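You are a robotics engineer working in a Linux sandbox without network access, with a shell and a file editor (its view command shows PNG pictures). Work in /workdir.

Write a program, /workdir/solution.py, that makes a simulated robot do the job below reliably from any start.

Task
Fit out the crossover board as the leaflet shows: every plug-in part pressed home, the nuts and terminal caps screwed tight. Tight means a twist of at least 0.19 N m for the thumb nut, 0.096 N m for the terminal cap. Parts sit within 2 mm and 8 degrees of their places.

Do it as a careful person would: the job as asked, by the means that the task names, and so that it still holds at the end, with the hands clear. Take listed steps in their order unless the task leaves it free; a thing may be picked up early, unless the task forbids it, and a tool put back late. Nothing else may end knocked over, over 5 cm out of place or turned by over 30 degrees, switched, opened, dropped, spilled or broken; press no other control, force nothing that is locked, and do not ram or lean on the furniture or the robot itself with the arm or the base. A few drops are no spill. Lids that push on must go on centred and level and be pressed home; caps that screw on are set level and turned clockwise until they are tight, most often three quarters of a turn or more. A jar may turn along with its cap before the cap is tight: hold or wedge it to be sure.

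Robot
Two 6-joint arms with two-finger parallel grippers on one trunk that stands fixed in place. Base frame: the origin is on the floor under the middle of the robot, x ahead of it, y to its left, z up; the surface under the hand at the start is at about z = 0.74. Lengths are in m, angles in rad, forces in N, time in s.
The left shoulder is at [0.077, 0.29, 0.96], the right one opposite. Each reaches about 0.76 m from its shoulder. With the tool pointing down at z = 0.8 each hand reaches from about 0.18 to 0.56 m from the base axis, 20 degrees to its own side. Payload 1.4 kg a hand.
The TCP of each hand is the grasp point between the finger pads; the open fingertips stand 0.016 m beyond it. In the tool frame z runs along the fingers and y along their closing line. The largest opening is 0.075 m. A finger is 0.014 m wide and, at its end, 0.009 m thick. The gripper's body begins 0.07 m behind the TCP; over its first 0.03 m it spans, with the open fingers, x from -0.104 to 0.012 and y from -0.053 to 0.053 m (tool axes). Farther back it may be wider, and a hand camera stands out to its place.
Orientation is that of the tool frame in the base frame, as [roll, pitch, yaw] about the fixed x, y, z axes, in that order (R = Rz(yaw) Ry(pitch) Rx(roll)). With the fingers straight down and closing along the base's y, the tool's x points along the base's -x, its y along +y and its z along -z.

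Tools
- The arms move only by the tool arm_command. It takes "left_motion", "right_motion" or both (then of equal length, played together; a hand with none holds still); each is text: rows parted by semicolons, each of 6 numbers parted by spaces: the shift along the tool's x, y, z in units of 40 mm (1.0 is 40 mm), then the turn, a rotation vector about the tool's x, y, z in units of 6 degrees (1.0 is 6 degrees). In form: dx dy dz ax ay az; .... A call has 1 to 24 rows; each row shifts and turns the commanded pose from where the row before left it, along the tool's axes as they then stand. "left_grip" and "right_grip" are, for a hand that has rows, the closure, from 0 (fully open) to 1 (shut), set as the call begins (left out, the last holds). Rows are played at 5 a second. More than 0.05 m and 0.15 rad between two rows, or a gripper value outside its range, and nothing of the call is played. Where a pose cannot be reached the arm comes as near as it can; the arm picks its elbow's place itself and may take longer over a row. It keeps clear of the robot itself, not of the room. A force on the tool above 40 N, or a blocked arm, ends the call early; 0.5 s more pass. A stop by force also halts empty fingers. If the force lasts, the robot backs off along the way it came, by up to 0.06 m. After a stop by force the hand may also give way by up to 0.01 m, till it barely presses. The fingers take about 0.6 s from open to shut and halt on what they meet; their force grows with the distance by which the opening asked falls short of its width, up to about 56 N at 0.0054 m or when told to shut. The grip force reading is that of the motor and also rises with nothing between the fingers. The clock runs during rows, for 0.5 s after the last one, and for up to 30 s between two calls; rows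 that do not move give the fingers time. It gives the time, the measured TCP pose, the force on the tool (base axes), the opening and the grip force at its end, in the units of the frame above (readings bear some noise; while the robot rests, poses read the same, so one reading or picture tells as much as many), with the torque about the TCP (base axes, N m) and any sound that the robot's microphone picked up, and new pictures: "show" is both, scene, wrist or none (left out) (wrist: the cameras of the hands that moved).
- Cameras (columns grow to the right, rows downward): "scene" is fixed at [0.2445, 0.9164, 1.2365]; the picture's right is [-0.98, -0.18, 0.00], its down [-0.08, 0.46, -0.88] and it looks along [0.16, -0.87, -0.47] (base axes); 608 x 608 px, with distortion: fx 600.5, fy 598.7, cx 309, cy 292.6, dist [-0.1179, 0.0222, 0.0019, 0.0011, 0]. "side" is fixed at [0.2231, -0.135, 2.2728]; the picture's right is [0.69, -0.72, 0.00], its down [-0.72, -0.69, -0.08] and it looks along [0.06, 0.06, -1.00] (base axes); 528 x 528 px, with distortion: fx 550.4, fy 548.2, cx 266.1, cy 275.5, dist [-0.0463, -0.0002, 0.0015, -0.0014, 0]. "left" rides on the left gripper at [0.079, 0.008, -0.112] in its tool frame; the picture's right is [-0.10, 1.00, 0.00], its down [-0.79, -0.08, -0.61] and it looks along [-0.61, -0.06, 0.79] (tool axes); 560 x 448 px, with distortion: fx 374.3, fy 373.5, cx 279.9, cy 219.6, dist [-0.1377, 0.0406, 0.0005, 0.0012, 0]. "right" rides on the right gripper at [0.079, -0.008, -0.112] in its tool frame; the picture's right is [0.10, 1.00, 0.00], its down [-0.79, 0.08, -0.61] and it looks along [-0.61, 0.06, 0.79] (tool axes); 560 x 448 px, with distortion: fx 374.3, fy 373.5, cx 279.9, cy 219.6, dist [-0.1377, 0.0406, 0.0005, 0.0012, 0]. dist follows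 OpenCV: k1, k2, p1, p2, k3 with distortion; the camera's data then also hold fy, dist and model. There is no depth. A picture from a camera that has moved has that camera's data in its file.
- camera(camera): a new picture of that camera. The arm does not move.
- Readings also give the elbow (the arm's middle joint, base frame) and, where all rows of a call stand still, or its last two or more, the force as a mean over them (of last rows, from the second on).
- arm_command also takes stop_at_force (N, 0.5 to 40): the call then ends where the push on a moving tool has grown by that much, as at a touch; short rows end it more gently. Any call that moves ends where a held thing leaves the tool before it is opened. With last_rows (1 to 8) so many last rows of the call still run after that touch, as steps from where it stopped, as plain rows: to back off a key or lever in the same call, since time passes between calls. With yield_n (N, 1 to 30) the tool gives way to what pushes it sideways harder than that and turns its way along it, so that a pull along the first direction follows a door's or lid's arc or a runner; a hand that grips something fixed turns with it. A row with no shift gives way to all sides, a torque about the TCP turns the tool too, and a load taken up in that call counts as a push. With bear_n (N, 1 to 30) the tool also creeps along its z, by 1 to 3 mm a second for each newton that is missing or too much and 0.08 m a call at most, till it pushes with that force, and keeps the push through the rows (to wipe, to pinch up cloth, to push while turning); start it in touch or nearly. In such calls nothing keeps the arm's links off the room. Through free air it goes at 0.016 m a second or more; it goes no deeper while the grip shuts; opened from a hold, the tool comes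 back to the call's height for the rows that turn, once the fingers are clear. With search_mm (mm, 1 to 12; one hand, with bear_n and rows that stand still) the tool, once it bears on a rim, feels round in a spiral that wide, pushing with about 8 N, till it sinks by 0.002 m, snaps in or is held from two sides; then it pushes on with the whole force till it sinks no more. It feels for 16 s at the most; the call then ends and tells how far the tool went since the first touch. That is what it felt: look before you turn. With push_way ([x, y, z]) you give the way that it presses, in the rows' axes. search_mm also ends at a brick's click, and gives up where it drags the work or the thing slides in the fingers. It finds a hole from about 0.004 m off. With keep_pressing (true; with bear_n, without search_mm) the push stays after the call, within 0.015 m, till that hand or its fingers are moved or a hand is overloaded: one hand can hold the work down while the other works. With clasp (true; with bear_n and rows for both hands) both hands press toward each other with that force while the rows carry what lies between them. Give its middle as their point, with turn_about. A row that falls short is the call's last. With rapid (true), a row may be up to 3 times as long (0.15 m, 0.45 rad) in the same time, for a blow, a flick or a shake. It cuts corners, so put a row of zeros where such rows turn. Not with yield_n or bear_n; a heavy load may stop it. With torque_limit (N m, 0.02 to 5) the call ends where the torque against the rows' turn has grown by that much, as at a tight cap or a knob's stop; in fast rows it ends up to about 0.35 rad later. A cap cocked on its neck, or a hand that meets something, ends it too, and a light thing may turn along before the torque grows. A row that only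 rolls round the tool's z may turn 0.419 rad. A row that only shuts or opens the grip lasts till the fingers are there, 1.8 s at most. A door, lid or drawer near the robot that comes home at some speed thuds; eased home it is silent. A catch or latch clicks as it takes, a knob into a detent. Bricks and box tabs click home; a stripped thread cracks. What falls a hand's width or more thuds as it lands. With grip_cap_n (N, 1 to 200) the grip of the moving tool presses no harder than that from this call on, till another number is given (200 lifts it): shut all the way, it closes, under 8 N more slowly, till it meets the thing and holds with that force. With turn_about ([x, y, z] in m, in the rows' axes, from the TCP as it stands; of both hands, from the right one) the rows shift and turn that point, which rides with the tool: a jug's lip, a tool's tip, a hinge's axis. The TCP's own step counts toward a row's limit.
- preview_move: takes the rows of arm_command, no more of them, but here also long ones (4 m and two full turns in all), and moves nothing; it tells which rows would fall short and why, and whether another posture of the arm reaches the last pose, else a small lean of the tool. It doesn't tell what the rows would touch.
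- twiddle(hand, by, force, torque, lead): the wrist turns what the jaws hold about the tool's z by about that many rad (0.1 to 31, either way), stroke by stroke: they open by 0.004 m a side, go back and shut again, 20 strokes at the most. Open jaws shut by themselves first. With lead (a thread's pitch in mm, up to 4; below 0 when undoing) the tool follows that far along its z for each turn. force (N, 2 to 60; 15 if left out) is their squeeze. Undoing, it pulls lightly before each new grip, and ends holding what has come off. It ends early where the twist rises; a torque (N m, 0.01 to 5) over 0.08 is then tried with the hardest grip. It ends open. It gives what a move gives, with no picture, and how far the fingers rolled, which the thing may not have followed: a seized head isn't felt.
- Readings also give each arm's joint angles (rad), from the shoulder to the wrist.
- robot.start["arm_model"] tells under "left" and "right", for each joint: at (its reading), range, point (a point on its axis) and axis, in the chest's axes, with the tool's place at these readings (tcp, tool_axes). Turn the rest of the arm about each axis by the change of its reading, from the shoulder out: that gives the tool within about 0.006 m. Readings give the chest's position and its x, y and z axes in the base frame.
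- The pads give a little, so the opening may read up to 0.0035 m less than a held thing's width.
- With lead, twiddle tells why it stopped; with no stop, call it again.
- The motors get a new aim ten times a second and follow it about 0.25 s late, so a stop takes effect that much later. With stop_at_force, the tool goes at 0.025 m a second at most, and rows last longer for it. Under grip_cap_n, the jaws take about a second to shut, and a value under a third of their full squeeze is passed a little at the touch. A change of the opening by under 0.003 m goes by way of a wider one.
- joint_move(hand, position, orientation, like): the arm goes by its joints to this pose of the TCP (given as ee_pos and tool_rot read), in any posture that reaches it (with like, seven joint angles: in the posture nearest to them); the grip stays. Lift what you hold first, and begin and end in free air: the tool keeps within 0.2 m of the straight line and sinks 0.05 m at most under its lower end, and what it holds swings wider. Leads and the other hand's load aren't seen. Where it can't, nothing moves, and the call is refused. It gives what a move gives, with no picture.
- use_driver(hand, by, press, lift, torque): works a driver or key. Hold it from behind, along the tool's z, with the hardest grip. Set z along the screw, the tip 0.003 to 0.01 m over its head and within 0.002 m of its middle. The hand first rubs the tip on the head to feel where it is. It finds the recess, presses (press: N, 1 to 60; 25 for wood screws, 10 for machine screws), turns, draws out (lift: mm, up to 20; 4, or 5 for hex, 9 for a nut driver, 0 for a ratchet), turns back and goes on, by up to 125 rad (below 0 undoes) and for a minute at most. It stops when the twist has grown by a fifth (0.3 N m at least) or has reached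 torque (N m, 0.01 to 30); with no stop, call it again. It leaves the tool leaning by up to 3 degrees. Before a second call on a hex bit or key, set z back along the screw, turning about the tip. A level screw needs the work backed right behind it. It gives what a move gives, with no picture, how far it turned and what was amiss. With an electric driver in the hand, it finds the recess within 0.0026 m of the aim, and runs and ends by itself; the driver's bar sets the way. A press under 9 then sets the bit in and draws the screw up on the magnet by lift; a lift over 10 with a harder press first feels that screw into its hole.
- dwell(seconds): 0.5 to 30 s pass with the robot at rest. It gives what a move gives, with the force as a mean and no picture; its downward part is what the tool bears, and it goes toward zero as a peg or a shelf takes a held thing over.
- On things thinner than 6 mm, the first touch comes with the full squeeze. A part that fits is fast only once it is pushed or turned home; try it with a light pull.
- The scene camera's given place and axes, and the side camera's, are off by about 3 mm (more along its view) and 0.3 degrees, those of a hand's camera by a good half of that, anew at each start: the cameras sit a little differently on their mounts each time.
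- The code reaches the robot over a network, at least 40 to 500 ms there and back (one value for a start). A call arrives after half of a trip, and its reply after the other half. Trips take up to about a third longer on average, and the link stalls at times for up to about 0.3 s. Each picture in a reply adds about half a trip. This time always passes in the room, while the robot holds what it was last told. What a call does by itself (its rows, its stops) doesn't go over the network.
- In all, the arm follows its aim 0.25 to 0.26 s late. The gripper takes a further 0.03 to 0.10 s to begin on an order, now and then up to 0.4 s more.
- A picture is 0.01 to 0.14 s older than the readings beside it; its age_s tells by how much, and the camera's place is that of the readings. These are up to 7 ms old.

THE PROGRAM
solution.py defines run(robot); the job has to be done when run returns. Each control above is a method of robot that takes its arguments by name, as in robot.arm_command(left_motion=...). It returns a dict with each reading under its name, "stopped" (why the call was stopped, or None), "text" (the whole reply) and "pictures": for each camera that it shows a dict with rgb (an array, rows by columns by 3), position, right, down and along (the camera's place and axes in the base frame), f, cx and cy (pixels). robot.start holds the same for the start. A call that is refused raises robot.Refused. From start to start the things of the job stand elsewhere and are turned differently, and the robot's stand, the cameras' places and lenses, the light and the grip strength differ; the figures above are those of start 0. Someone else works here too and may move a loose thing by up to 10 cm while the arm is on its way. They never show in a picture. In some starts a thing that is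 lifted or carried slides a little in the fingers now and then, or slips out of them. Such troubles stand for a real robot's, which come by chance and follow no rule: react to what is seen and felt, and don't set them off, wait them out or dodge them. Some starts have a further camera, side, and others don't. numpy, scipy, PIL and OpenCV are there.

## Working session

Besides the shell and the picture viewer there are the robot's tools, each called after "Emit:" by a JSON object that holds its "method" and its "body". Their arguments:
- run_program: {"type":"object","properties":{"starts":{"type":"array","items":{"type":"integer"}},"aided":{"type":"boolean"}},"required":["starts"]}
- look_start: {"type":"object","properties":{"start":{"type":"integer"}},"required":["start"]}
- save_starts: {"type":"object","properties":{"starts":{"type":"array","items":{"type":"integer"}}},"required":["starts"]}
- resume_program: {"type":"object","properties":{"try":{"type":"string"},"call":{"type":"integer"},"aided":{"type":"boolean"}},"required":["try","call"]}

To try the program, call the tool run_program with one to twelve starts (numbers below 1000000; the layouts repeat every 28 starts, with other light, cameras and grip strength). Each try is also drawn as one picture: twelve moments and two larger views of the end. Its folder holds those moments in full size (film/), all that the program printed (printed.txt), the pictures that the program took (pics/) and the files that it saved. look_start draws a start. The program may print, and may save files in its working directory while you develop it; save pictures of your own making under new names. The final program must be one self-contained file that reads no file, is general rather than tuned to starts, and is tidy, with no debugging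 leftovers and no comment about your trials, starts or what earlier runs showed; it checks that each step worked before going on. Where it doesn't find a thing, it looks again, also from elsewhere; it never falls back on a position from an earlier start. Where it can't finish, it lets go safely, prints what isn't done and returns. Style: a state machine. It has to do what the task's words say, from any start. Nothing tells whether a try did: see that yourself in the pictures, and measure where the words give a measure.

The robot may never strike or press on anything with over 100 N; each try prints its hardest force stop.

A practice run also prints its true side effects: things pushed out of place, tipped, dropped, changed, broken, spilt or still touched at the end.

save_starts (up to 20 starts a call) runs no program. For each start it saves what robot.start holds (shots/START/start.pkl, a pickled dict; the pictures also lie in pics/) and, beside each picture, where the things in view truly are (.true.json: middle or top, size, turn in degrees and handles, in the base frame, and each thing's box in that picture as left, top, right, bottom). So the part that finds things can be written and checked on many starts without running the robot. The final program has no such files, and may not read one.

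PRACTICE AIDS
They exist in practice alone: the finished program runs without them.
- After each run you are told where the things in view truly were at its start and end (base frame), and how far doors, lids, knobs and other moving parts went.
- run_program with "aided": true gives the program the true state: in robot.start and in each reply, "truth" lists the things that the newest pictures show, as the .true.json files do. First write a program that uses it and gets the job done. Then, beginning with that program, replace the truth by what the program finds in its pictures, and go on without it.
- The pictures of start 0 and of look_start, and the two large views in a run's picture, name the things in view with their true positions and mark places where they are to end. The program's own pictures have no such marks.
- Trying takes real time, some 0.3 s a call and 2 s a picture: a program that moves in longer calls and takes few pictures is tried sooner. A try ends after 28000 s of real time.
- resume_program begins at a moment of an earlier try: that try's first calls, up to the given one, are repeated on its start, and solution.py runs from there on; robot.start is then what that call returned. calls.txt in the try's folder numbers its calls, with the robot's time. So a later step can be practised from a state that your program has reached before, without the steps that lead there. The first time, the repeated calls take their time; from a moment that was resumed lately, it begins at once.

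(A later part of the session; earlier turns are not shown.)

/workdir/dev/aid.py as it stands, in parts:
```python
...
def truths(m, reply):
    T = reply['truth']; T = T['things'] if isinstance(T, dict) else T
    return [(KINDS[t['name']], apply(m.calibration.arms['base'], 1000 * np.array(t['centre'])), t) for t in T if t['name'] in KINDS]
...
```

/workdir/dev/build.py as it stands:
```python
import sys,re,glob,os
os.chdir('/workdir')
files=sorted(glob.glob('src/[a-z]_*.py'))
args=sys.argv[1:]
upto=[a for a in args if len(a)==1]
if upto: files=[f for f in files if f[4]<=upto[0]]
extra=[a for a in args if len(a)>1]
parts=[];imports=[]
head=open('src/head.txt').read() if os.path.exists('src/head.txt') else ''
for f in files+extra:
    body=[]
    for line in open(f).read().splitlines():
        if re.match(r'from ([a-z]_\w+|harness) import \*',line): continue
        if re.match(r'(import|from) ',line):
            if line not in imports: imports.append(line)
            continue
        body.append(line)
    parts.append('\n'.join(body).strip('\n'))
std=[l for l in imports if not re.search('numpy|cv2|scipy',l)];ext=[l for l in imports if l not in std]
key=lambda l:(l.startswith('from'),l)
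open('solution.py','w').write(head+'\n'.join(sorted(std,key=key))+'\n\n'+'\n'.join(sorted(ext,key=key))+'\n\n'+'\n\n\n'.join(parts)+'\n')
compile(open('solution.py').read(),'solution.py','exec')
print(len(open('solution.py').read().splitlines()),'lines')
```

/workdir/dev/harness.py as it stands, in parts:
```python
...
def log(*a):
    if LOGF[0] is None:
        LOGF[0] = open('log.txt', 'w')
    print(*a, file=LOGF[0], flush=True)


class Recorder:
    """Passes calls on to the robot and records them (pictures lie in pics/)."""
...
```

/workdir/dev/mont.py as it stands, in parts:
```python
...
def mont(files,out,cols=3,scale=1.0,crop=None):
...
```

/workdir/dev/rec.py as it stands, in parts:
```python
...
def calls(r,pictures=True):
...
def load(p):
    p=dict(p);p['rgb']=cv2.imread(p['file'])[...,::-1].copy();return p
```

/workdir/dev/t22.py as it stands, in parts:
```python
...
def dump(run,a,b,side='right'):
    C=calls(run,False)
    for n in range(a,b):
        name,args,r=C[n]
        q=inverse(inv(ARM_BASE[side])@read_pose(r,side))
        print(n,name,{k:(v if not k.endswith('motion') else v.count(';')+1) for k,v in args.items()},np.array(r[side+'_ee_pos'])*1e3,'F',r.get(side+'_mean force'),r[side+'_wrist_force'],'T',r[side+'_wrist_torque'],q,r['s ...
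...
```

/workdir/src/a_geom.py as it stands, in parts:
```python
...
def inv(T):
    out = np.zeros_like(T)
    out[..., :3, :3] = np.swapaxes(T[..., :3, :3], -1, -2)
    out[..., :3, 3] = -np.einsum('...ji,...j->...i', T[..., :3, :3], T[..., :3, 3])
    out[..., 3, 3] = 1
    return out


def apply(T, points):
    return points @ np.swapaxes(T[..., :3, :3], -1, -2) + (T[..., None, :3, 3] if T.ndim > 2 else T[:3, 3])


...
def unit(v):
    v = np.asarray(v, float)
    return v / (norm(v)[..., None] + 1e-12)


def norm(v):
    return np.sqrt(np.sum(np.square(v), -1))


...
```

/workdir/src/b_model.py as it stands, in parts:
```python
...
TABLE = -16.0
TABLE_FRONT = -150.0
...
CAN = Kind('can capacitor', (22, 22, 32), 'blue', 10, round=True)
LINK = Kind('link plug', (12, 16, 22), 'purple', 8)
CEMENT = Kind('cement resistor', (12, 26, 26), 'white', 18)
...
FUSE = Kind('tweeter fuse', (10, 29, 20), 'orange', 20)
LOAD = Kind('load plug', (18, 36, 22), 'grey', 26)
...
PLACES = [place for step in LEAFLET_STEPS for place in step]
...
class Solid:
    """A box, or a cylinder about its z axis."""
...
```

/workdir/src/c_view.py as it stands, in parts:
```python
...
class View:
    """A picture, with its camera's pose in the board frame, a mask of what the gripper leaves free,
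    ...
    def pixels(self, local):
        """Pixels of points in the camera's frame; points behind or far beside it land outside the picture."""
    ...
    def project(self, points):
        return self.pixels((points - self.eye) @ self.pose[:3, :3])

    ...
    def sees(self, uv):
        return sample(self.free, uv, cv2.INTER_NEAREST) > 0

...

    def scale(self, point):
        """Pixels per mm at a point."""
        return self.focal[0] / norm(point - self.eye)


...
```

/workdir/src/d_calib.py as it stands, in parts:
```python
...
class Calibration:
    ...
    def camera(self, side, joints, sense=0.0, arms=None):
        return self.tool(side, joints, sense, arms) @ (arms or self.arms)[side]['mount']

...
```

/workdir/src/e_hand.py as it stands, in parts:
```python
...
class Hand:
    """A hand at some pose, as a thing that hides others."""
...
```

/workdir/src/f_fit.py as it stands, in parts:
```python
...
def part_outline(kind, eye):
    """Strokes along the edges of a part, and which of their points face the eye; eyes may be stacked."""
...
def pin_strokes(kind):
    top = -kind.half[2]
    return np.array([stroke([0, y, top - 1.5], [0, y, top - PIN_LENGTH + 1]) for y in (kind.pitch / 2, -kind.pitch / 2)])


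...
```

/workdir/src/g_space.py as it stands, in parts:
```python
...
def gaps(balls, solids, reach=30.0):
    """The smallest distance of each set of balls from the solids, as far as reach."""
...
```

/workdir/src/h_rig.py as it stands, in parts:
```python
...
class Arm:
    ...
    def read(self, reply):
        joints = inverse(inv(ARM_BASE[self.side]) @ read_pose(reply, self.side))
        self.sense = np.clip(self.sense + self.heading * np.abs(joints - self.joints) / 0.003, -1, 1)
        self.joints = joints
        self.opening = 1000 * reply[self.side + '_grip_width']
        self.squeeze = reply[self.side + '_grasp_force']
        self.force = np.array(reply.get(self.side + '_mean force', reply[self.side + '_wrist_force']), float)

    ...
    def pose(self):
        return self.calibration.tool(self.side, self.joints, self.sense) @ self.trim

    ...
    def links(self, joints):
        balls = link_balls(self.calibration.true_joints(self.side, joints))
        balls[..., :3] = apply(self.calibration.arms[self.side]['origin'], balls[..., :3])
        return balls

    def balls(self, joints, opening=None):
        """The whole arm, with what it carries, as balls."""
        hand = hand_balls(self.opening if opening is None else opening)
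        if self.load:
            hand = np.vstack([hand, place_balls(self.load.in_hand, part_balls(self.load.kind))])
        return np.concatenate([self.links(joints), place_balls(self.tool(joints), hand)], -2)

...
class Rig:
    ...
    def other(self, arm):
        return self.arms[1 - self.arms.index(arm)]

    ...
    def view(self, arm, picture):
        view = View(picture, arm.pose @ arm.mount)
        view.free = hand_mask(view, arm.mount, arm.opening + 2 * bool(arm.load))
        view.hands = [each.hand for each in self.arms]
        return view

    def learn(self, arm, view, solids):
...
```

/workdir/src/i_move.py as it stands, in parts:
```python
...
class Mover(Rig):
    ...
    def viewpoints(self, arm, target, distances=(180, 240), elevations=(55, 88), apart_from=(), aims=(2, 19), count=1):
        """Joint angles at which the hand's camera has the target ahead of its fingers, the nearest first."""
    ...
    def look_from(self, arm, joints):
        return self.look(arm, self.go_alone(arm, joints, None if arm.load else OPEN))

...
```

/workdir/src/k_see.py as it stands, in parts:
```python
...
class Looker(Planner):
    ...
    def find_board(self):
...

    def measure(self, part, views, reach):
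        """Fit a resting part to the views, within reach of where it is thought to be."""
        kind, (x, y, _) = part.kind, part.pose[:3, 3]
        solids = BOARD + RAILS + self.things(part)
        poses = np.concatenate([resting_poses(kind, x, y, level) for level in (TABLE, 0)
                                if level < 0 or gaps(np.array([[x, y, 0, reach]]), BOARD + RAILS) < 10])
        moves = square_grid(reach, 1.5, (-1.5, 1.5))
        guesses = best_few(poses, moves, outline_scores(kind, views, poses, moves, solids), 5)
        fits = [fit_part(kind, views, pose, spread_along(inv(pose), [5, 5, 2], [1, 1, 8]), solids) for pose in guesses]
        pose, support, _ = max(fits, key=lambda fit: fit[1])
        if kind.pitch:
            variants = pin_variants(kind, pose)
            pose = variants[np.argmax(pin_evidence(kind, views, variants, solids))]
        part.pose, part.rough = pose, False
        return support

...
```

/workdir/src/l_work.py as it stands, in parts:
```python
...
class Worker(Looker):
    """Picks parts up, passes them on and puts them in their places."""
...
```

View /workdir/start0/pics/000_scene.png

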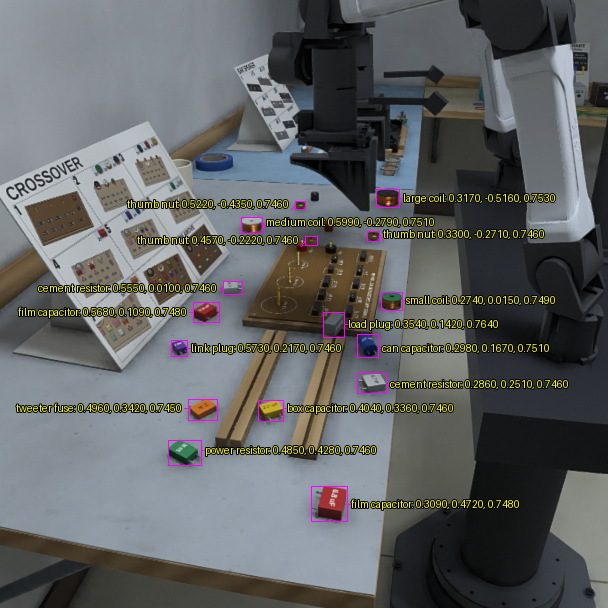

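View /workdir/start0/pics/000_side.png

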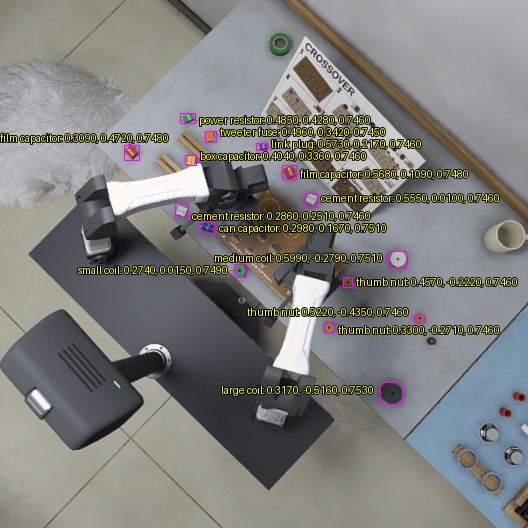

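```bash
cd /workdir; cat runs/014_start14/log.txt | cut -c1-200 | tail -75; cat dev/vdata.py dev/fake.py dev/t11.py dev/mont.py dev/rec.py; ls shots/0 shots/0/pics
```

```text
  #71 t245 back [ 1.41 -1.88 -0.14  0.35 -0.26 -0.58] F [ 2.1  2.  -0.3] T [-0.04  0.04 -0.04] lag [  5. -15.  19.  -9.   6.  -9.] op 37.8 0.1 
  #72 t248 stroke 11 [ 0.77 -0.48  0.1  -0.04  0.18 -5.  ] F [-1.4 -1.5  0.6] T [ 0.11 -0.05 -0.09] lag [-4. 10. -8.  6.  7.  7.] op 25.5 10.2 stopped in row 7 (right hand): the torque grew by the amo
right joints allow a turn about the tool's z of: [4.014, -0.175] | stopped in row 7 (right hand): the torque grew by the amount asked; the commanded pose is now the measured one
  #73 t250 hard [ 0.5  -0.65 -0.    0.02  0.17 -4.94] F [0.6 0.1 0.4] T [ 0.06 -0.03 -0.05] lag [ 1.  0. -1. -0.  1.  2.] op 24.6 55.7 
  #74 t251 twist 0.1 [-0.12 -1.02  0.01  0.02  0.17 -4.94] F [-0.2  0.2  0.8] T [ 0.06 -0.05 -0.01] lag [ 0.  1. -2.  1. -0. 12.] op 24.6 55.5 
     ([0.405, -0.035, 0.78], 56.0, 0, [0.774, 0.787]) []
  #75 t253 twist 0.15 [-0.47 -1.62 -0.08  0.04  0.22 -5.05] F [1.8 1.3 1.4] T [-0.05  0.02 -0.04] lag [-0. -1.  2. -1. -0. 15.] op 24.6 55.6 
     ([0.405, -0.035, 0.78], 56.0, 0, [0.774, 0.787]) []
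  #76 t254 twist 0.2 [-0.78 -2.01 -0.   -0.06  0.13 -5.23] F [3.  2.5 0.4] T [-0.25  0.24  0.  ] lag [-2.  2. -3.  4. -1. 18.] op 24.6 55.4 
     ([0.405, -0.035, 0.78], 56.0, 0, [0.774, 0.787]) []
  #77 t256 twist 0.25 [-0.64 -1.77 -0.   -0.06  0.12 -5.35] F [ 1.8  1.5 -0.6] T [-0.21  0.17  0.07] lag [-4.  0.  0.  1. -0. 22.] op 24.6 55.5 
     ([0.405, -0.035, 0.78], 56.0, 0, [0.774, 0.787]) []
  #78 t258 twist 0.3 [-0.88 -2.04  0.   -0.06  0.12 -5.34] F [2.3 1.9 0.2] T [-0.23  0.19  0.03] lag [-3.  0. -0.  0. -0. 31.] op 24.6 55.6 
     ([0.405, -0.035, 0.78], 56.0, 0, [0.774, 0.787]) []
  #79 t259 twist 0.4 [-1.26 -2.13 -0.2   0.03  0.07 -5.92] F [-1.  -0.3  0.3] T [-0.26  0.2   0.1 ] lag [-4. -0. -0.  1.  1. 31.] op 24.6 55.9 
     ([0.405, -0.035, 0.78], 55.0, 0, [0.774, 0.787]) []
  #80 t261 twist 0.5 [-1.1  -2.22 -0.08 -0.01  0.03 -6.67] F [ 1.6  2.9 -0.2] T [-0.42  0.26  0.05] lag [-7. -1.  2.  1. -1. 37.] op 24.6 55.7 
     ([0.405, -0.035, 0.78], 54.0, 0, [0.774, 0.787]) []
  #81 t263 twist 0.6 [-1.21 -2.15 -0.09  0.   -0.16 -8.18] F [1.4 2.7 0.2] T [-0.38  0.18  0.07] lag [-7.  1. -1.  5.  2. 34.] op 24.6 55.5 
     ([0.405, -0.035, 0.78], 53.0, 0, [0.774, 0.787]) []
  #82 t264 twist 0.8 [ -1.36  -2.21  -0.09  -0.03  -0.4  -10.49] F [ 0.4  2.3 -0. ] T [-0.4   0.25  0.09] lag [-10.  -0.   1.   7.   1.  40.] op 24.6 55.3 
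     ([0.405, -0.035, 0.78], 51.0, 0, [0.774, 0.787]) []
  #83 t266 twist 1.0 [ -2.23  -2.27   0.12  -0.05  -0.66 -14.18] F [-1.2  0.9  0.4] T [-0.28  0.11  0.15] lag [-11.   0.   1.   8.   2.  37.] op 24.6 54.7 
     ([0.405, -0.035, 0.78], 47.0, 0, [0.774, 0.787]) []
  #84 t268 twist 1.3 [ -2.54  -2.25   0.16   0.2   -1.33 -19.22] F [-0.7  1.8  0.1] T [-0.43  0.25  0.18] lag [-13.   0.   1.  14.  10.  45.] op 24.6 55.7 
     ([0.405, -0.035, 0.78], 42.0, 0, [0.774, 0.787]) []
  #85 t269 eased [ -1.71  -2.36   0.13   0.21  -1.44 -19.14] F [0.3 1.1 0.6] T [-0.34  0.28 -0.07] lag [-2. -1.  2.  1.  1.  2.] op 24.6 55.5 
([0.405, -0.035, 0.78], 42.0, 0, [0.774, 0.787])
black terminal cap inspect 0.7912892800550901 [ 163.06 -177.64   -6.89]
pick (np.float64(0.7250776576874927), np.float64(0.8029788556993508)) [-0.13  0.31  0.51  0.13 -0.13  0.11]
span 200.0 235
inhand 0.8031314131697577 [-0.02  0.    0.06  0.09  0.19 -0.  ] trim [-0.51  0.05 -0.05  0.02 -0.02 -0.09]
  #100 t294 peck (5, 0) [ 5.48 -1.83  8.47  0.31 -0.56  0.21] F [0.5 1.  3.3] T [-0.03  0.08  0.01] lag [ 0. 19.  6.  0. -2.  2.] op 19.8 60.1 
  #101 t297 peck (0, 4) [ 3.74  0.15  8.18  0.2  -0.73  0.06] F [0.7 0.3 4.4] T [-0.01  0.02  0.02] lag [ 5. 19.  4.  5. -4.  7.] op 19.8 60.4 
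  #102 t301 peck (-3, 0) [-1.67  1.09  7.13  0.08 -0.77 -0.06] F [0.9 0.8 1.1] T [-0.04  0.   -0.01] lag [ 3. 16.  2. 11. -6.  4.] op 19.8 60.2 
  #103 t304 peck (0, -2) [-1.28  0.93  5.48  0.4  -0.78  0.31] F [0.7 0.7 0.4] T [0.   0.03 0.03] lag [ 1. 15. -3. 17.  0.  5.] op 19.8 60.0 
  #104 t307 peck (0, 0) [-1.15  1.14  5.    0.42 -0.43  0.27] F [-0.2 -0.6  0.8] T [-0.02  0.    0.  ] lag [ 2. 13. -1. 11. -0.  7.] op 19.8 60.1 
  #106 t318 stroke 0 [ -0.03  -0.87   1.85   0.09   0.26 160.39] F [ 0.3  1.3 -2.3] T [ 0.13 -0.14  0.03] lag [-0. -8. 10.  2.  1. 14.] op 20.5 12.9 
  #107 t320 pull [  0.19  -0.39   2.3    0.11   0.03 160.43] F [-2.  -0.6 -5.1] T [ 0.07 -0.06 -0.03] lag [ -0. -16.  -8.   2. -14.   1.] op 20.4 12.7 
  #109 t326 back [ 1.58 -0.41  5.85 -0.23 -0.29  0.06] F [-0.9 -0.5  1.2] T [-0.02  0.07 -0.02] lag [-2. -5.  7. -3.  0. -3.] op 34.2 0.0 
  #110 t334 stroke 1 [  0.18   0.94   5.21  -0.26  -0.46 160.25] F [-0.2  0.8  0.2] T [ 0.11 -0.01  0.01] lag [-0. -4.  3. -2.  2.  8.] op 20.1 10.7 
  #111 t339 back [ 0.73  0.58  4.51  0.04 -0.46 -0.07] F [ 0.9 -0.2  0.1] T [ 0.02  0.04 -0.02] lag [-2. -2. -1.  5.  5. -6.] op 34.4 0.0 
  #112 t348 stroke 2 [  0.2   -0.39   4.5   -0.31   0.24 160.37] F [ 2.1  0.6 -0.6] T [-0.07  0.13  0.02] lag [-1. -4.  3. -0. -7.  9.] op 20.0 12.0 
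  #113 t353 back [ 1.37 -0.06  4.43 -0.09 -0.38 -0.06] F [ 1.9  0.8 -0.8] T [-0.01  0.05 -0.02] lag [-1. -5.  4.  1.  2. -5.] op 34.1 0.0 
  #114 t363 stroke 3 [  0.13   0.26   4.65  -0.41  -0.17 160.65] F [1.2 0.8 0.1] T [0.01 0.   0.03] lag [-0. -3.  3. -1. -1. 15.] op 20.5 13.0 
  #115 t368 back [ 0.87  0.45  4.71  0.04 -0.46 -0.07] F [ 1.4  0.6 -0.6] T [-0.03  0.04  0.02] lag [-2. -0.  1.  1.  5. -6.] op 33.2 0.0 
  #116 t376 stroke 4 [  0.28   0.09   3.62  -0.34   0.4  160.26] F [ 2.2 -0.2  0.4] T [-0.07  0.12  0.04] lag [-3. -3.  2.  1. -9.  5.] op 20.0 13.8 
  #117 t381 back [ 1.16  0.43  3.72 -0.08 -0.42  0.11] F [ 0.9  1.1 -0.5] T [-0.03  0.01  0.03] lag [-3. -2.  2.  2.  0. -4.] op 34.1 0.0 
  #118 t386 stroke 5 [  0.17   0.24   3.03  -0.11   0.04 -73.93] F [0.8 1.7 1.9] T [-0.02 -0.07 -0.15] lag [ -4. -10.   8.  -6.  -7.   7.] op 20.3 13.5 stopped in row 11 (right hand): the torque grew 
right joints allow a turn about the tool's z of: [2.793, -1.396] | stopped in row 11 (right hand): the torque grew by the amount asked; the commanded pose is now the measured one
  #119 t388 hard [  0.16   0.78   2.93  -0.08   0.16 -73.76] F [-0.1  0.6  0.5] T [ 0.07 -0.06 -0.03] lag [-1. -1.  1. -1.  2.  2.] op 19.6 59.3 
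  #120 t390 twist 0.1 [ -0.06   0.15   2.93  -0.08   0.16 -73.87] F [-0.6 -0.   0.3] T [ 0.05 -0.09  0.04] lag [ 1.  0. -0.  0. -0. 10.] op 19.6 59.9 
      []
  #121 t391 twist 0.15 [ -0.06   0.16   2.94  -0.08   0.17 -73.64] F [-0.   0.4  0.4] T [ 0.03 -0.1   0.12] lag [-2.  0. -0.  0. -0. 19.] op 19.6 59.5 
      []
  #122 t393 twist 0.2 [ -0.13  -0.06   2.94  -0.08   0.16 -73.76] F [0.2 0.3 0.6] T [-0.02 -0.06  0.1 ] lag [-2.  0. -0.  0. -0. 19.] op 19.6 59.3 
      []
  #123 t394 twist 0.25 [ -0.06   0.01   2.93  -0.08   0.16 -73.87] F [1.1 1.1 0.1] T [-0.02 -0.03  0.08] lag [-3. -0.  1.  0. -0. 23.] op 19.6 59.5 
      []
  #124 t396 twist 0.3 [ -0.13  -0.06   2.94  -0.08   0.16 -73.87] F [0.6 0.6 0.1] T [-0.06 -0.03  0.13] lag [-4.  0. -0.  0. -0. 30.] op 19.6 59.0 
      []
  #125 t398 twist 0.4 [ -0.12  -0.24   2.84  -0.12   0.02 -74.28] F [0.8 0.4 0.2] T [-0.05 -0.01  0.15] lag [-5.  0. -1.  3. -2. 33.] op 19.6 59.7 
      []
  #126 t399 twist 0.5 [ -0.12  -0.23   2.92  -0.15  -0.15 -75.37] F [0.7 0.6 0.2] T [-0.01  0.07  0.18] lag [-5.  0.  0.  2. -2. 32.] op 19.6 59.8 
      []
  #127 t401 twist 0.6 [ -0.12  -0.23   2.69  -0.15  -0.28 -76.75] F [1.9 2.1 0.5] T [-0.01  0.05  0.13] lag [-6. -1.  1.  2. -1. 38.] op 19.6 59.1 
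      []
  #128 t402 twist 0.8 [ -0.34  -0.14   2.71   0.14  -0.46 -79.27] F [0.6 0.5 1. ] T [-0.01  0.08  0.17] lag [-5.  2. -1.  5.  2. 41.] op 19.6 59.8 
      []
  #129 t404 twist 1.0 [ -0.43  -0.09   2.7    0.37  -0.71 -83.16] F [0.9 0.1 0.9] T [0.05 0.13 0.19] lag [-6.  0.  1.  5.  1. 39.] op 19.6 59.3 
      []
  #130 t406 twist 1.3 [ -0.52  -0.32   2.7    0.63  -1.03 -86.55] F [1.  0.8 0.4] T [0.01 0.15 0.58] lag [-10.   2.  -2.   8.   2.  78.] op 19.7 59.9 
      []
  #131 t407 eased [ -0.27  -0.33   2.61   0.71  -1.12 -86.32] F [-0.4  0.3  1.2] T [-0.04 -0.02 -0.05] lag [-2.  1. -2.  3.  0.  5.] op 19.7 59.5 
None
from fake import *
from rec import calls,load
from mont import mont
import io
class U(pickle.Unpickler):
    def find_class(s,m,n):
        return globals()[n] if m.startswith('<run') else super().find_class(m,n)
def views_of(run):
    C=calls(run);out,cd=U(open(f'/workdir/runs/{run}/views.pkl','rb')).load();cal=Calibration();cal.__dict__.update(cd);res=[]
    for n,side,name,c,t,pose,q,s in out:
        v=View(load(C[n][2]['pictures'][side]),pose);mount=cal.arms[side]['mount'];v.free=hand_mask(v,mount,75);v.hands=[Hand(pose@inv(mount),75)]
        if res and res[-1][2] is t or res and np.allclose(res[-1][1],c): res[-1][3].append(v)
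        else: res.append([KINDS[name],c,t,[v]])
    return res,cal
def crop(v,c,kind=None,pose=None,half=42,z=3):
    s=v.scale(c);uv=v.project(c);n=200;k=n/(2*half*s)
    M=np.array([[k,0,n/2-k*uv[0]],[0,k,n/2-k*uv[1]]]);im=cv2.warpAffine(v.rgb,M,(n,n),flags=cv2.INTER_CUBIC)[...,::-1].copy()
    if pose is not None:
        st,seen=part_outline(kind,apply(inv(pose),v.eye));st=list(st[seen.all(1)])+(list(pin_strokes(kind)) if kind.pitch else [])
        for l in st:
            for p in v.project(apply(pose,l))[[0,3,5]]*k+M[:,2]: cv2.circle(im,tuple(p.round().astype(int)),0,(255,0,255),-1)
    return im
import sys;sys.path.insert(0,'/workdir/src')
from j_grasp import *
import pickle,time,json
np.set_printoptions(precision=2,suppress=True,linewidth=200)
class Fake:
    def __init__(s,n): s.start=pickle.load(open(f'/workdir/shots/{n}/start.pkl','rb'))
KINDS={p.kind.name:p.kind for p in PLACES}
def setboard(m,B):
    c=m.calibration;c.state[:3]=(np.array(B)-c.USUAL[:3])/c.SPREAD[:3];c.arms=c.unpack(c.state)
from fake import *
m=Planner(Fake(0));setboard(m,[385,-31,756]);L,R=m.arms
rng=np.random.default_rng(1)
for place in SOCKETS:
    t=time.time();fit={a:m.fitting_grasps(a,place) for a in m.arms};t1=time.time()-t
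    part=Part(place.kind,shift([120,300,TABLE+place.kind.half[0]])@turn(2,rng.random()*6.28)@turn(1,np.pi/2))
    t=time.time();picks,margin=m.pick_grasps(L,part);t2=time.time()-t;picks=varied(picks,1)
    print(place.kind.name,[(len(f),f.cost.min(initial=99).round(2)) for f in fit.values()],round(t1,2),len(picks),picks.cost[:3],margin[:3],round(t2,2),len(passing_grasps(place.kind)))
    for twice in (False,True):
        t=time.time();res=[(m.next_grasp(L,place.kind,picks.poses[k],fit,twice),k) for k in range(min(len(picks),25 if not twice else 8))]
        (g,c),k=min(res,key=lambda r:r[0][1]+picks.cost[r[1]])
        print('   ',k,picks.poses[k][:3,3],picks.poses[k][:3,2],twice,round(picks.cost[k],1),round(c,2),None if g is None else (g[:3,3],g[:3,1],g[:3,2],hands_apart(place.kind,picks.poses[k],Grasps(place.kind,g[None]))),round(time.time()-t,2))
import sys,cv2,numpy as np
def mont(files,out,cols=3,scale=1.0,crop=None):
    ims=[]
    for f in files:
        im=cv2.imread(f) if isinstance(f,str) else f
        if crop: im=im[crop[1]:crop[3],crop[0]:crop[2]]
        if scale!=1: im=cv2.resize(im,None,fx=scale,fy=scale,interpolation=cv2.INTER_CUBIC if scale>1 else cv2.INTER_AREA)
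        im=im.copy()
        if isinstance(f,str): cv2.putText(im,f.split('/')[-1][:-4],(3,14),0,0.5,(0,255,255),1)
        ims.append(im)
    h=max(i.shape[0] for i in ims);w=max(i.shape[1] for i in ims)
    rows=(len(ims)+cols-1)//cols
    o=np.zeros((rows*h,min(cols,len(ims))*w,3),np.uint8)
    for k,i in enumerate(ims): o[k//cols*h:k//cols*h+i.shape[0],k%cols*w:k%cols*w+i.shape[1]]=i
    cv2.imwrite(out,o)
if __name__=='__main__':
    import argparse
    a=argparse.ArgumentParser();a.add_argument('f',nargs='+');a.add_argument('-c',type=int,default=3);a.add_argument('-s',type=float,default=1);a.add_argument('-o',default='/workdir/dev/t.png');a.add_argument('--crop',type=int,nargs=4)
    a=a.parse_args();mont(a.f,a.o,a.c,a.s,a.crop)
import pickle,glob,cv2,os,numpy as np
def rundir(r):
    g=glob.glob(f'/workdir/runs/{r}');return g[0]
def calls(r,pictures=True):
    d=rundir(r);out=[];f=open(d+'/calls.pkl','rb')
    while True:
        try: out.append(pickle.load(f))
        except EOFError: break
    if pictures:
        files={}
        for p in sorted(glob.glob(d+'/pics/*.png'),key=lambda p:int(os.path.basename(p).split('_')[0])): files.setdefault(p[:-4].rsplit('_',1)[1],[]).append(p)
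        for n,a,rep in out:
            if isinstance(rep,dict):
                for k,p in rep['pictures'].items(): p['file']=files[k].pop(0)
    return out
def load(p):
    p=dict(p);p['rgb']=cv2.imread(p['file'])[...,::-1].copy();return p
shots/0:
pics
start.pkl

shots/0/pics:
000_left.json
000_left.png
000_left.true.json
000_right.json
000_right.png
000_right.true.json
000_scene.json
000_scene.png
000_scene.true.json
000_side.json
000_side.png
000_side.true.json
```

```bash
cd /workdir; python dev/mont.py $(for i in $(seq 0 27); do echo shots/$i/pics/000_scene.png; done) -c 7 -s 0.4 --crop 0 100 500 608; python - <<'E'
import json,glob,collections
import numpy as np
for n in range(28):
    T={}
    for f in glob.glob(f'/workdir/shots/{n}/pics/*.true.json'):
        d=json.load(open(f)); d=d['things'] if isinstance(d,dict) else d
        for t in d: T[(t['name'],tuple(t['centre']))]=t
    odd=[(t['name'][:5],t['tilt'],round(t['centre'][2]*1000)) for t in T.values() if (t['name'].split()[-1] in('coil','nut') and t['tilt']>2) or (t['name'].split()[-1] not in('coil','nut') and (abs(t['tilt']-90)>2 or t['foot_top_z'][0]>0.742))]
    print(n,len(T),odd)
print(t)
E
```

```text
0 16 [('load ', 0, 764)]
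1 16 [('can c', 57, 761)]
2 16 []
3 16 []
4 16 []
5 16 [('cemen', 58, 750)]
6 16 []
7 16 []
8 16 []
9 16 []
10 16 [('cemen', 129, 755)]
11 16 [('cemen', 111, 752)]
12 16 []
13 16 [('power', 66, 759), ('link ', 110, 751)]
14 16 []
15 16 []
16 16 [('cemen', 108, 751)]
17 16 [('load ', 41, 752)]
18 16 []
19 16 [('power', 104, 754)]
20 16 [('can c', 53, 756), ('load ', 1, 755)]
21 16 []
22 16 [('link ', 110, 751)]
23 16 [('film ', 49, 752)]
24 16 [('film ', 45, 752), ('cemen', 114, 752), ('power', 104, 750)]
25 16 []
26 16 []
27 16 [('link ', 117, 752)]
{'name': 'thumb nut', 'centre': [0.567, -0.144, 0.746], 'size': [0.026, 0.026, 0.013], 'yaw': 88.0, 'tilt': 0, 'foot_top_z': [0.74, 0.753]}
```

View /workdir/dev/t.png

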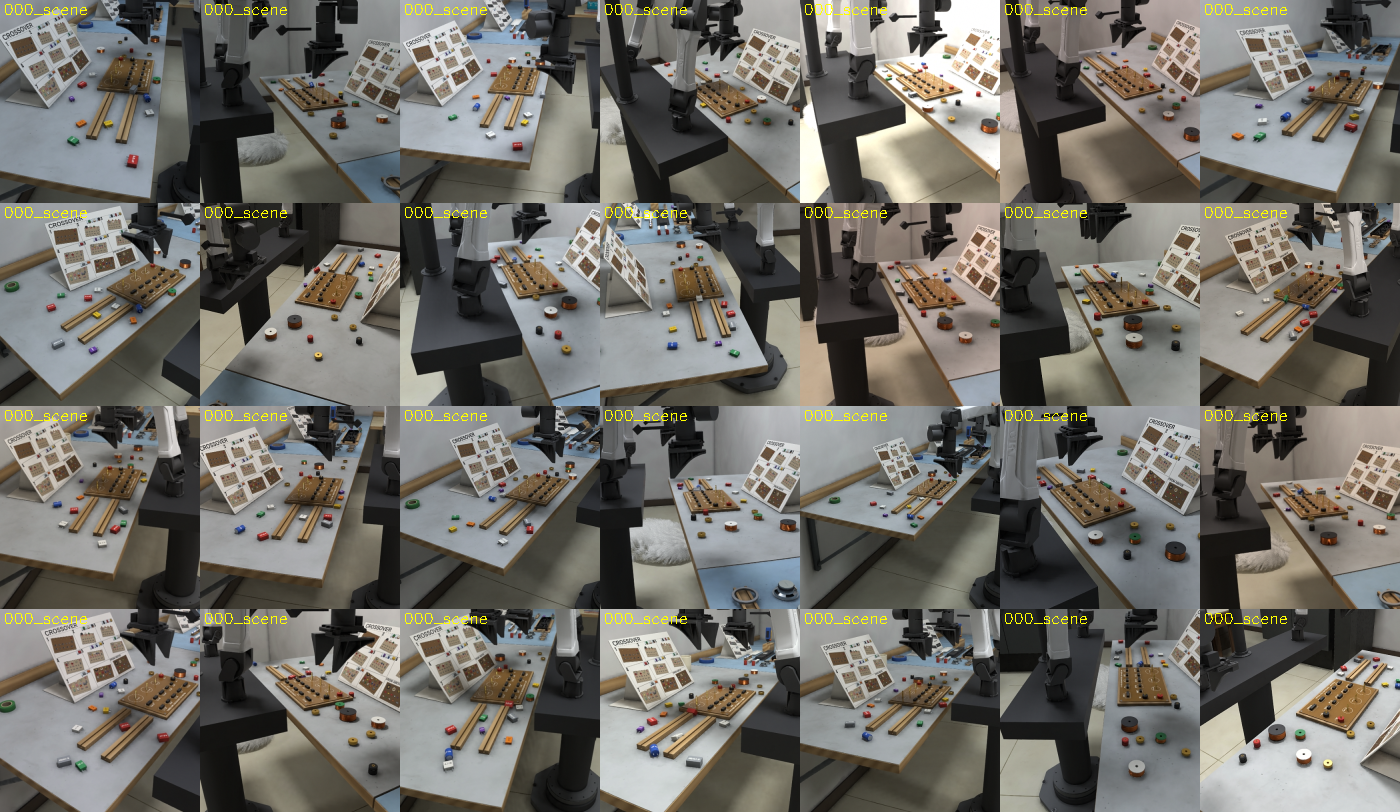

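```bash
cd /workdir; python - <<'E'
import re
p='src/c_view.py'; s=open(p).read()
s=s.replace('''    def scale(self, point):''','''    def cover(self, balls):
        """Mask out what the balls (rows of x, y, z and radius) may hide."""
        local = (balls[:, :3] - self.eye) @ self.pose[:3, :3]
        for (u, v), depth, radius in zip(self.pixels(local), local[:, 2], balls[:, 3] + 10):
            if u > -900 and depth > radius:
                cv2.circle(self.free, (int(u), int(v)), int(self.focal[0] * radius / depth), 0, -1)

    def scale(self, point):''')
open(p,'w').write(s)
p='src/h_rig.py'; s=open(p).read()
s=s.replace('''        view.hands = [each.hand for each in self.arms]
        return view
''','''        view.cover(np.vstack([arm.links(arm.joints)[:6], self.other(arm).balls(self.other(arm).joints)]))
        view.hands = [each.hand for each in self.arms]
        return view
''')
open(p,'w').write(s)
p='src/k_see.py'; s=open(p).read()
s=s.replace('''    def measure(self, part, views, reach):''','''    def survey(self, low, high, views=()):
        """Add views until each spot of the table between two corners has been seen from two sides."""
        spots = np.stack(np.meshgrid(*map(np.arange, low, high, (25, 25)), TABLE + 8), -1).reshape(-1, 3)
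        spots = spots[(gaps(np.c_[spots, np.zeros(len(spots))][:, None], self.backdrop) > 10) & (spots[:, 0] > TABLE_FRONT)]
        views, lens = list(views), {arm: self.view(arm, self.robot.start['pictures'][arm.side]) for arm in self.arms}

        def shows(view):
            return view.sees(view.project(spots)) & (norm(spots - view.eye) < 430) & (unit(view.eye - spots)[:, 2] > 0.68)

        wanted = np.maximum(2 - sum((shows(view) for view in views), np.zeros(len(spots))), 0)
        for _ in range(24):
            if np.sum(wanted ** 2) <= 0.015 * len(spots):
                break
            side = spots[np.argmax(wanted * (2000 + spots[:, 1])), 1]
            targets = self.random.choice(spots, 3, p=unit(wanted * np.exp((spots[:, 1] - side).clip(None, 0) / 120)) ** 2)
            options = []
            for target in targets:
                arm = self.nearer_arm(target)
                for joints in self.viewpoints(arm, target, (250, 340), (55, 88), aims=(0, 14), count=8):
                    lens[arm].pose = self.calibration.camera(arm.side, joints)
                    fresh = min([norm(view.eye - lens[arm].eye) for view in views] + [80]) / 80
                    options.append((fresh * shows(lens[arm]) @ wanted ** 2, arm, joints))
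            gain, arm, joints = max(options, key=lambda option: option[0], default=(0, None, None))
            if gain:
                views.append(self.look_from(arm, joints))
                wanted = np.maximum(wanted - shows(views[-1]), 0)
            else:
                wanted[norm(spots[:, None] - targets).min(1) < 40] = 0
        return views

    def nearer_arm(self, point):
        return min(self.arms, key=lambda arm: norm(self.calibration.arms[arm.side]['origin'][:3, 3] - point))

    def measure(self, part, views, reach):''')
open(p,'w').write(s)
E
cat > dev/exp10.py <<'E'
def run(robot):
    robot = Recorder(robot); m = Worker(robot); t0 = time.process_time(); out = []
    look = m.view
    def view(arm, p):
        v = look(arm, p); out.append((robot.count if p is not robot.start['pictures'][arm.side] else 0, arm.side, v, [None])); return v
    m.view = view
    try:
        views = m.find_board(); log('board', robot.count, time.process_time() - t0, robot.last['clock'])
        views = m.survey((-140, -530), (260, 570), views); log('survey', len(views), robot.count, time.process_time() - t0, robot.last['clock'])
        T = truths(m, robot.start); rng = np.random.default_rng(int(T[0][2]['yaw']) % 97)
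        odd = [t for t in T if t[0].pitch and (abs(t[2]['tilt'] - 90) > 2 or t[2]['foot_top_z'][0] > 0.742)]
        rest = [t for t in T if t not in odd and t[0] in (CEMENT, LOAD, CAN, LINK, FUSE)] if False else [t for t in T if not any(t is o for o in odd) and t[0] in (CEMENT, LOAD, CAN, LINK, FUSE)]
        for k, c, t in odd + [rest[i] for i in rng.permutation(len(rest))[:2]]:
            arm = m.nearer_arm(c); vs = []
            for _ in range(3):
                for j in m.viewpoints(arm, c, apart_from=vs):
                    vs.append(m.look_from(arm, j)); out[-1][3][0] = t
    except Exception:
        log(traceback.format_exc())
    data = [(n, side, v.pose, np.packbits(v.free), [(h.pose, h.opening) for h in v.hands], t[0]) for n, side, v, t in out if n]
    pickle.dump((data, m.calibration.arms['base'], [(s.pose, s.half) for s in m.backdrop]), open('views.pkl', 'wb'))
    log('end', robot.count, time.process_time() - t0)
E
python dev/build.py l dev/harness.py dev/aid.py dev/exp10.py
```

```text
1861 lines
```

Emit:
{"method": "run_program", "body": {"starts": [0,13], "aided": true}}

```text
start 0: the program ran to its end; ended at 123 s after 52 calls; force stops 0; side effects: none; picture: runs/015_start0/film.png
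truly, at the start (base frame, m): large coil middle [0.317, -0.516, 0.753], turned -157.0 degrees; medium coil middle [0.599, -0.279, 0.751], turned -36.0 degrees; small coil middle [0.274, 0.015, 0.749], turned 57.0 degrees; film capacitor middle [0.568, 0.109, 0.748], turned -114.0 degrees; box capacitor middle [0.404, 0.336, 0.746], turned 35.0 degrees; film capacitor middle [0.309, 0.472, 0.748], turned -93.0 degrees; can capacitor middle [0.298, 0.167, 0.751], turned 23.0 degrees; cement resistor middle [0.555, 0.01, 0.746], turned 111.0 degrees; power resistor middle [0.485, 0.428, 0.746], turned 67.0 degrees; cement resistor middle [0.286, 0.251, 0.746], turned -66.0 degrees; tweeter fuse middle [0.496, 0.342, 0.745], turned -126.0 degrees; link plug middle [0.573, 0.217, 0.746], turned 45.0 degrees; load plug middle [0.354, 0.142, 0.764], turned -105.0 degrees; thumb nut middle [0.522, -0.435, 0.746], turned 71.0 degrees; thumb nut middle [0.33, -0.271, 0.746], turned -98.0 degrees; thumb nut middle [0.457, -0.222, 0.746], turned 87.0 degrees
truly, at the end (base frame, m): large coil middle [0.317, -0.516, 0.753], turned -157.0 degrees; medium coil middle [0.599, -0.279, 0.751], turned -36.0 degrees; small coil middle [0.274, 0.015, 0.749], turned 57.0 degrees; film capacitor middle [0.568, 0.109, 0.748], turned -114.0 degrees; box capacitor middle [0.404, 0.336, 0.746], turned 35.0 degrees; film capacitor middle [0.309, 0.472, 0.748], turned -93.0 degrees; can capacitor middle [0.298, 0.167, 0.751], turned 23.0 degrees; cement resistor middle [0.555, 0.01, 0.746], turned 111.0 degrees; power resistor middle [0.485, 0.428, 0.746], turned 67.0 degrees; cement resistor middle [0.286, 0.251, 0.746], turned -66.0 degrees; tweeter fuse middle [0.496, 0.342, 0.745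], turned -126.0 degrees; link plug middle [0.573, 0.217, 0.746], turned 45.0 degrees; load plug middle [0.354, 0.142, 0.764], turned -105.0 degrees; thumb nut middle [0.522, -0.435, 0.746], turned 71.0 degrees; thumb nut middle [0.33, -0.271, 0.746], turned -98.0 degrees; thumb nut middle [0.457, -0.222, 0.746], turned 87.0 degrees

start 13: the program ran to its end; ended at 139 s after 53 calls; force stops 0; side effects: none; picture: runs/015_start13/film.png
truly, at the start (base frame, m): large coil middle [0.315, -0.487, 0.753], turned -47.0 degrees; medium coil middle [0.541, -0.212, 0.751], turned 43.0 degrees; small coil middle [0.275, -0.052, 0.749], turned 161.0 degrees; film capacitor middle [0.277, 0.225, 0.748], turned -140.0 degrees; box capacitor middle [0.516, 0.129, 0.753], turned -178.0 degrees; film capacitor middle [0.278, 0.294, 0.748], turned 59.0 degrees; can capacitor middle [0.33, 0.194, 0.751], turned -89.0 degrees; cement resistor middle [0.551, 0.354, 0.746], turned -113.0 degrees; power resistor middle [0.43, 0.19, 0.759], turned -90.0 degrees; cement resistor middle [0.516, 0.221, 0.746], turned -47.0 degrees; tweeter fuse middle [0.278, 0.345, 0.745], turned -17.0 degrees; link plug middle [0.286, 0.002, 0.751], turned -80.0 degrees; load plug middle [0.274, 0.391, 0.749], turned -45.0 degrees; thumb nut middle [0.557, -0.077, 0.746], turned -78.0 degrees; thumb nut middle [0.471, -0.216, 0.746], turned -120.0 degrees; thumb nut middle [0.338, -0.203, 0.746], turned 8.0 degrees
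truly, at the end (base frame, m): large coil middle [0.315, -0.487, 0.753], turned -47.0 degrees; medium coil middle [0.541, -0.212, 0.751], turned 43.0 degrees; small coil middle [0.275, -0.052, 0.749], turned 161.0 degrees; film capacitor middle [0.277, 0.225, 0.748], turned -140.0 degrees; box capacitor middle [0.516, 0.129, 0.753], turned -178.0 degrees; film capacitor middle [0.278, 0.294, 0.748], turned 59.0 degrees; can capacitor middle [0.33, 0.194, 0.751], turned -89.0 degrees; cement resistor middle [0.551, 0.354, 0.746], turned -113.0 degrees; power resistor middle [0.43, 0.19, 0.759], turned -90.0 degrees; cement resistor middle [0.516, 0.221, 0.746], turned -47.0 degrees; tweeter fuse middle [0.278, 0.345, 0.745], turned -17.0 degrees; link plug middle [0.286, 0.002, 0.751], turned -80.0 degrees; load plug middle [0.274, 0.391, 0.749], turned -45.0 degrees; thumb nut middle [0.557, -0.077, 0.746], turned -78.0 degrees; thumb nut middle [0.471, -0.216, 0.746], turned -120.0 degrees; thumb nut middle [0.338, -0.203, 0.746], turned 8.0 degrees
```

```bash
cd /workdir; cat runs/015_start*/log.txt; cat > dev/sdata.py <<'E'
import sys;sys.path.insert(0,'/workdir/src');sys.path.insert(0,'/workdir/dev')
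from l_work import *
import pickle,time,json,glob,os
from rec import calls,load
from mont import mont
np.set_printoptions(precision=2,suppress=True,linewidth=200)
KINDS={p.kind.name:p.kind for p in PLACES}
def sdata(run):
    C=calls(run);data,base,back=pickle.load(open(f'/workdir/runs/{run}/views.pkl','rb'));views=[];close=[]
    for n,side,pose,free,hands,t in data:
        p=C[n][2]['pictures'][side];v=View(load(p),pose);v.file=p['file'];v.free=np.unpackbits(free).reshape(448,560);v.hands=[Hand(*h) for h in hands]
        if t is None: views.append(v)
        elif close and close[-1][0]==t: close[-1][1].append(v)
        else: close.append((t,[v]))
    T=C[0][2]['truth'];T=T['things'] if isinstance(T,dict) else T
    truth=[(KINDS[t['name']],apply(base,1000*np.array(t['centre'])),t) for t in T if t['name'] in KINDS]
    return views,close,truth,[Solid(*b) for b in back],base
def crop(v,c,kind=None,pose=None,half=42,n=200,img=None):
    s=v.scale(c);uv=v.project(c);k=n/(2*half*s)
    M=np.array([[k,0,n/2-k*uv[0]],[0,k,n/2-k*uv[1]]]);im=cv2.warpAffine(v.rgb if img is None else img,M,(n,n),flags=cv2.INTER_CUBIC)[...,::-1].copy()
    if pose is not None:
        st,seen=part_outline(kind,apply(inv(pose),v.eye));st=list(st[seen.all(1)])+(list(pin_strokes(kind)) if kind.pitch else [])
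        for l in st:
            for p in v.project(apply(pose,l))[[0,3,5]]*k+M[:,2]: cv2.circle(im,tuple(p.round().astype(int)),0,(255,0,255),-1)
    return im
E
cd dev; python - <<'E'
from sdata import *
views,close,truth,back,base=sdata('015_start13')
mont([(v.rgb[...,::-1]*(0.5+0.5*v.free[...,None])).astype(np.uint8) for v in views],'t.png',5,0.55)
E
```

```text
board 14 7.007330523 34.4
survey 35 42 10.605237369 101.2
end 52 11.493061159
board 14 6.864260954000001 34.4
survey 32 40 9.940425099 101.5
end 53 11.247901966
```

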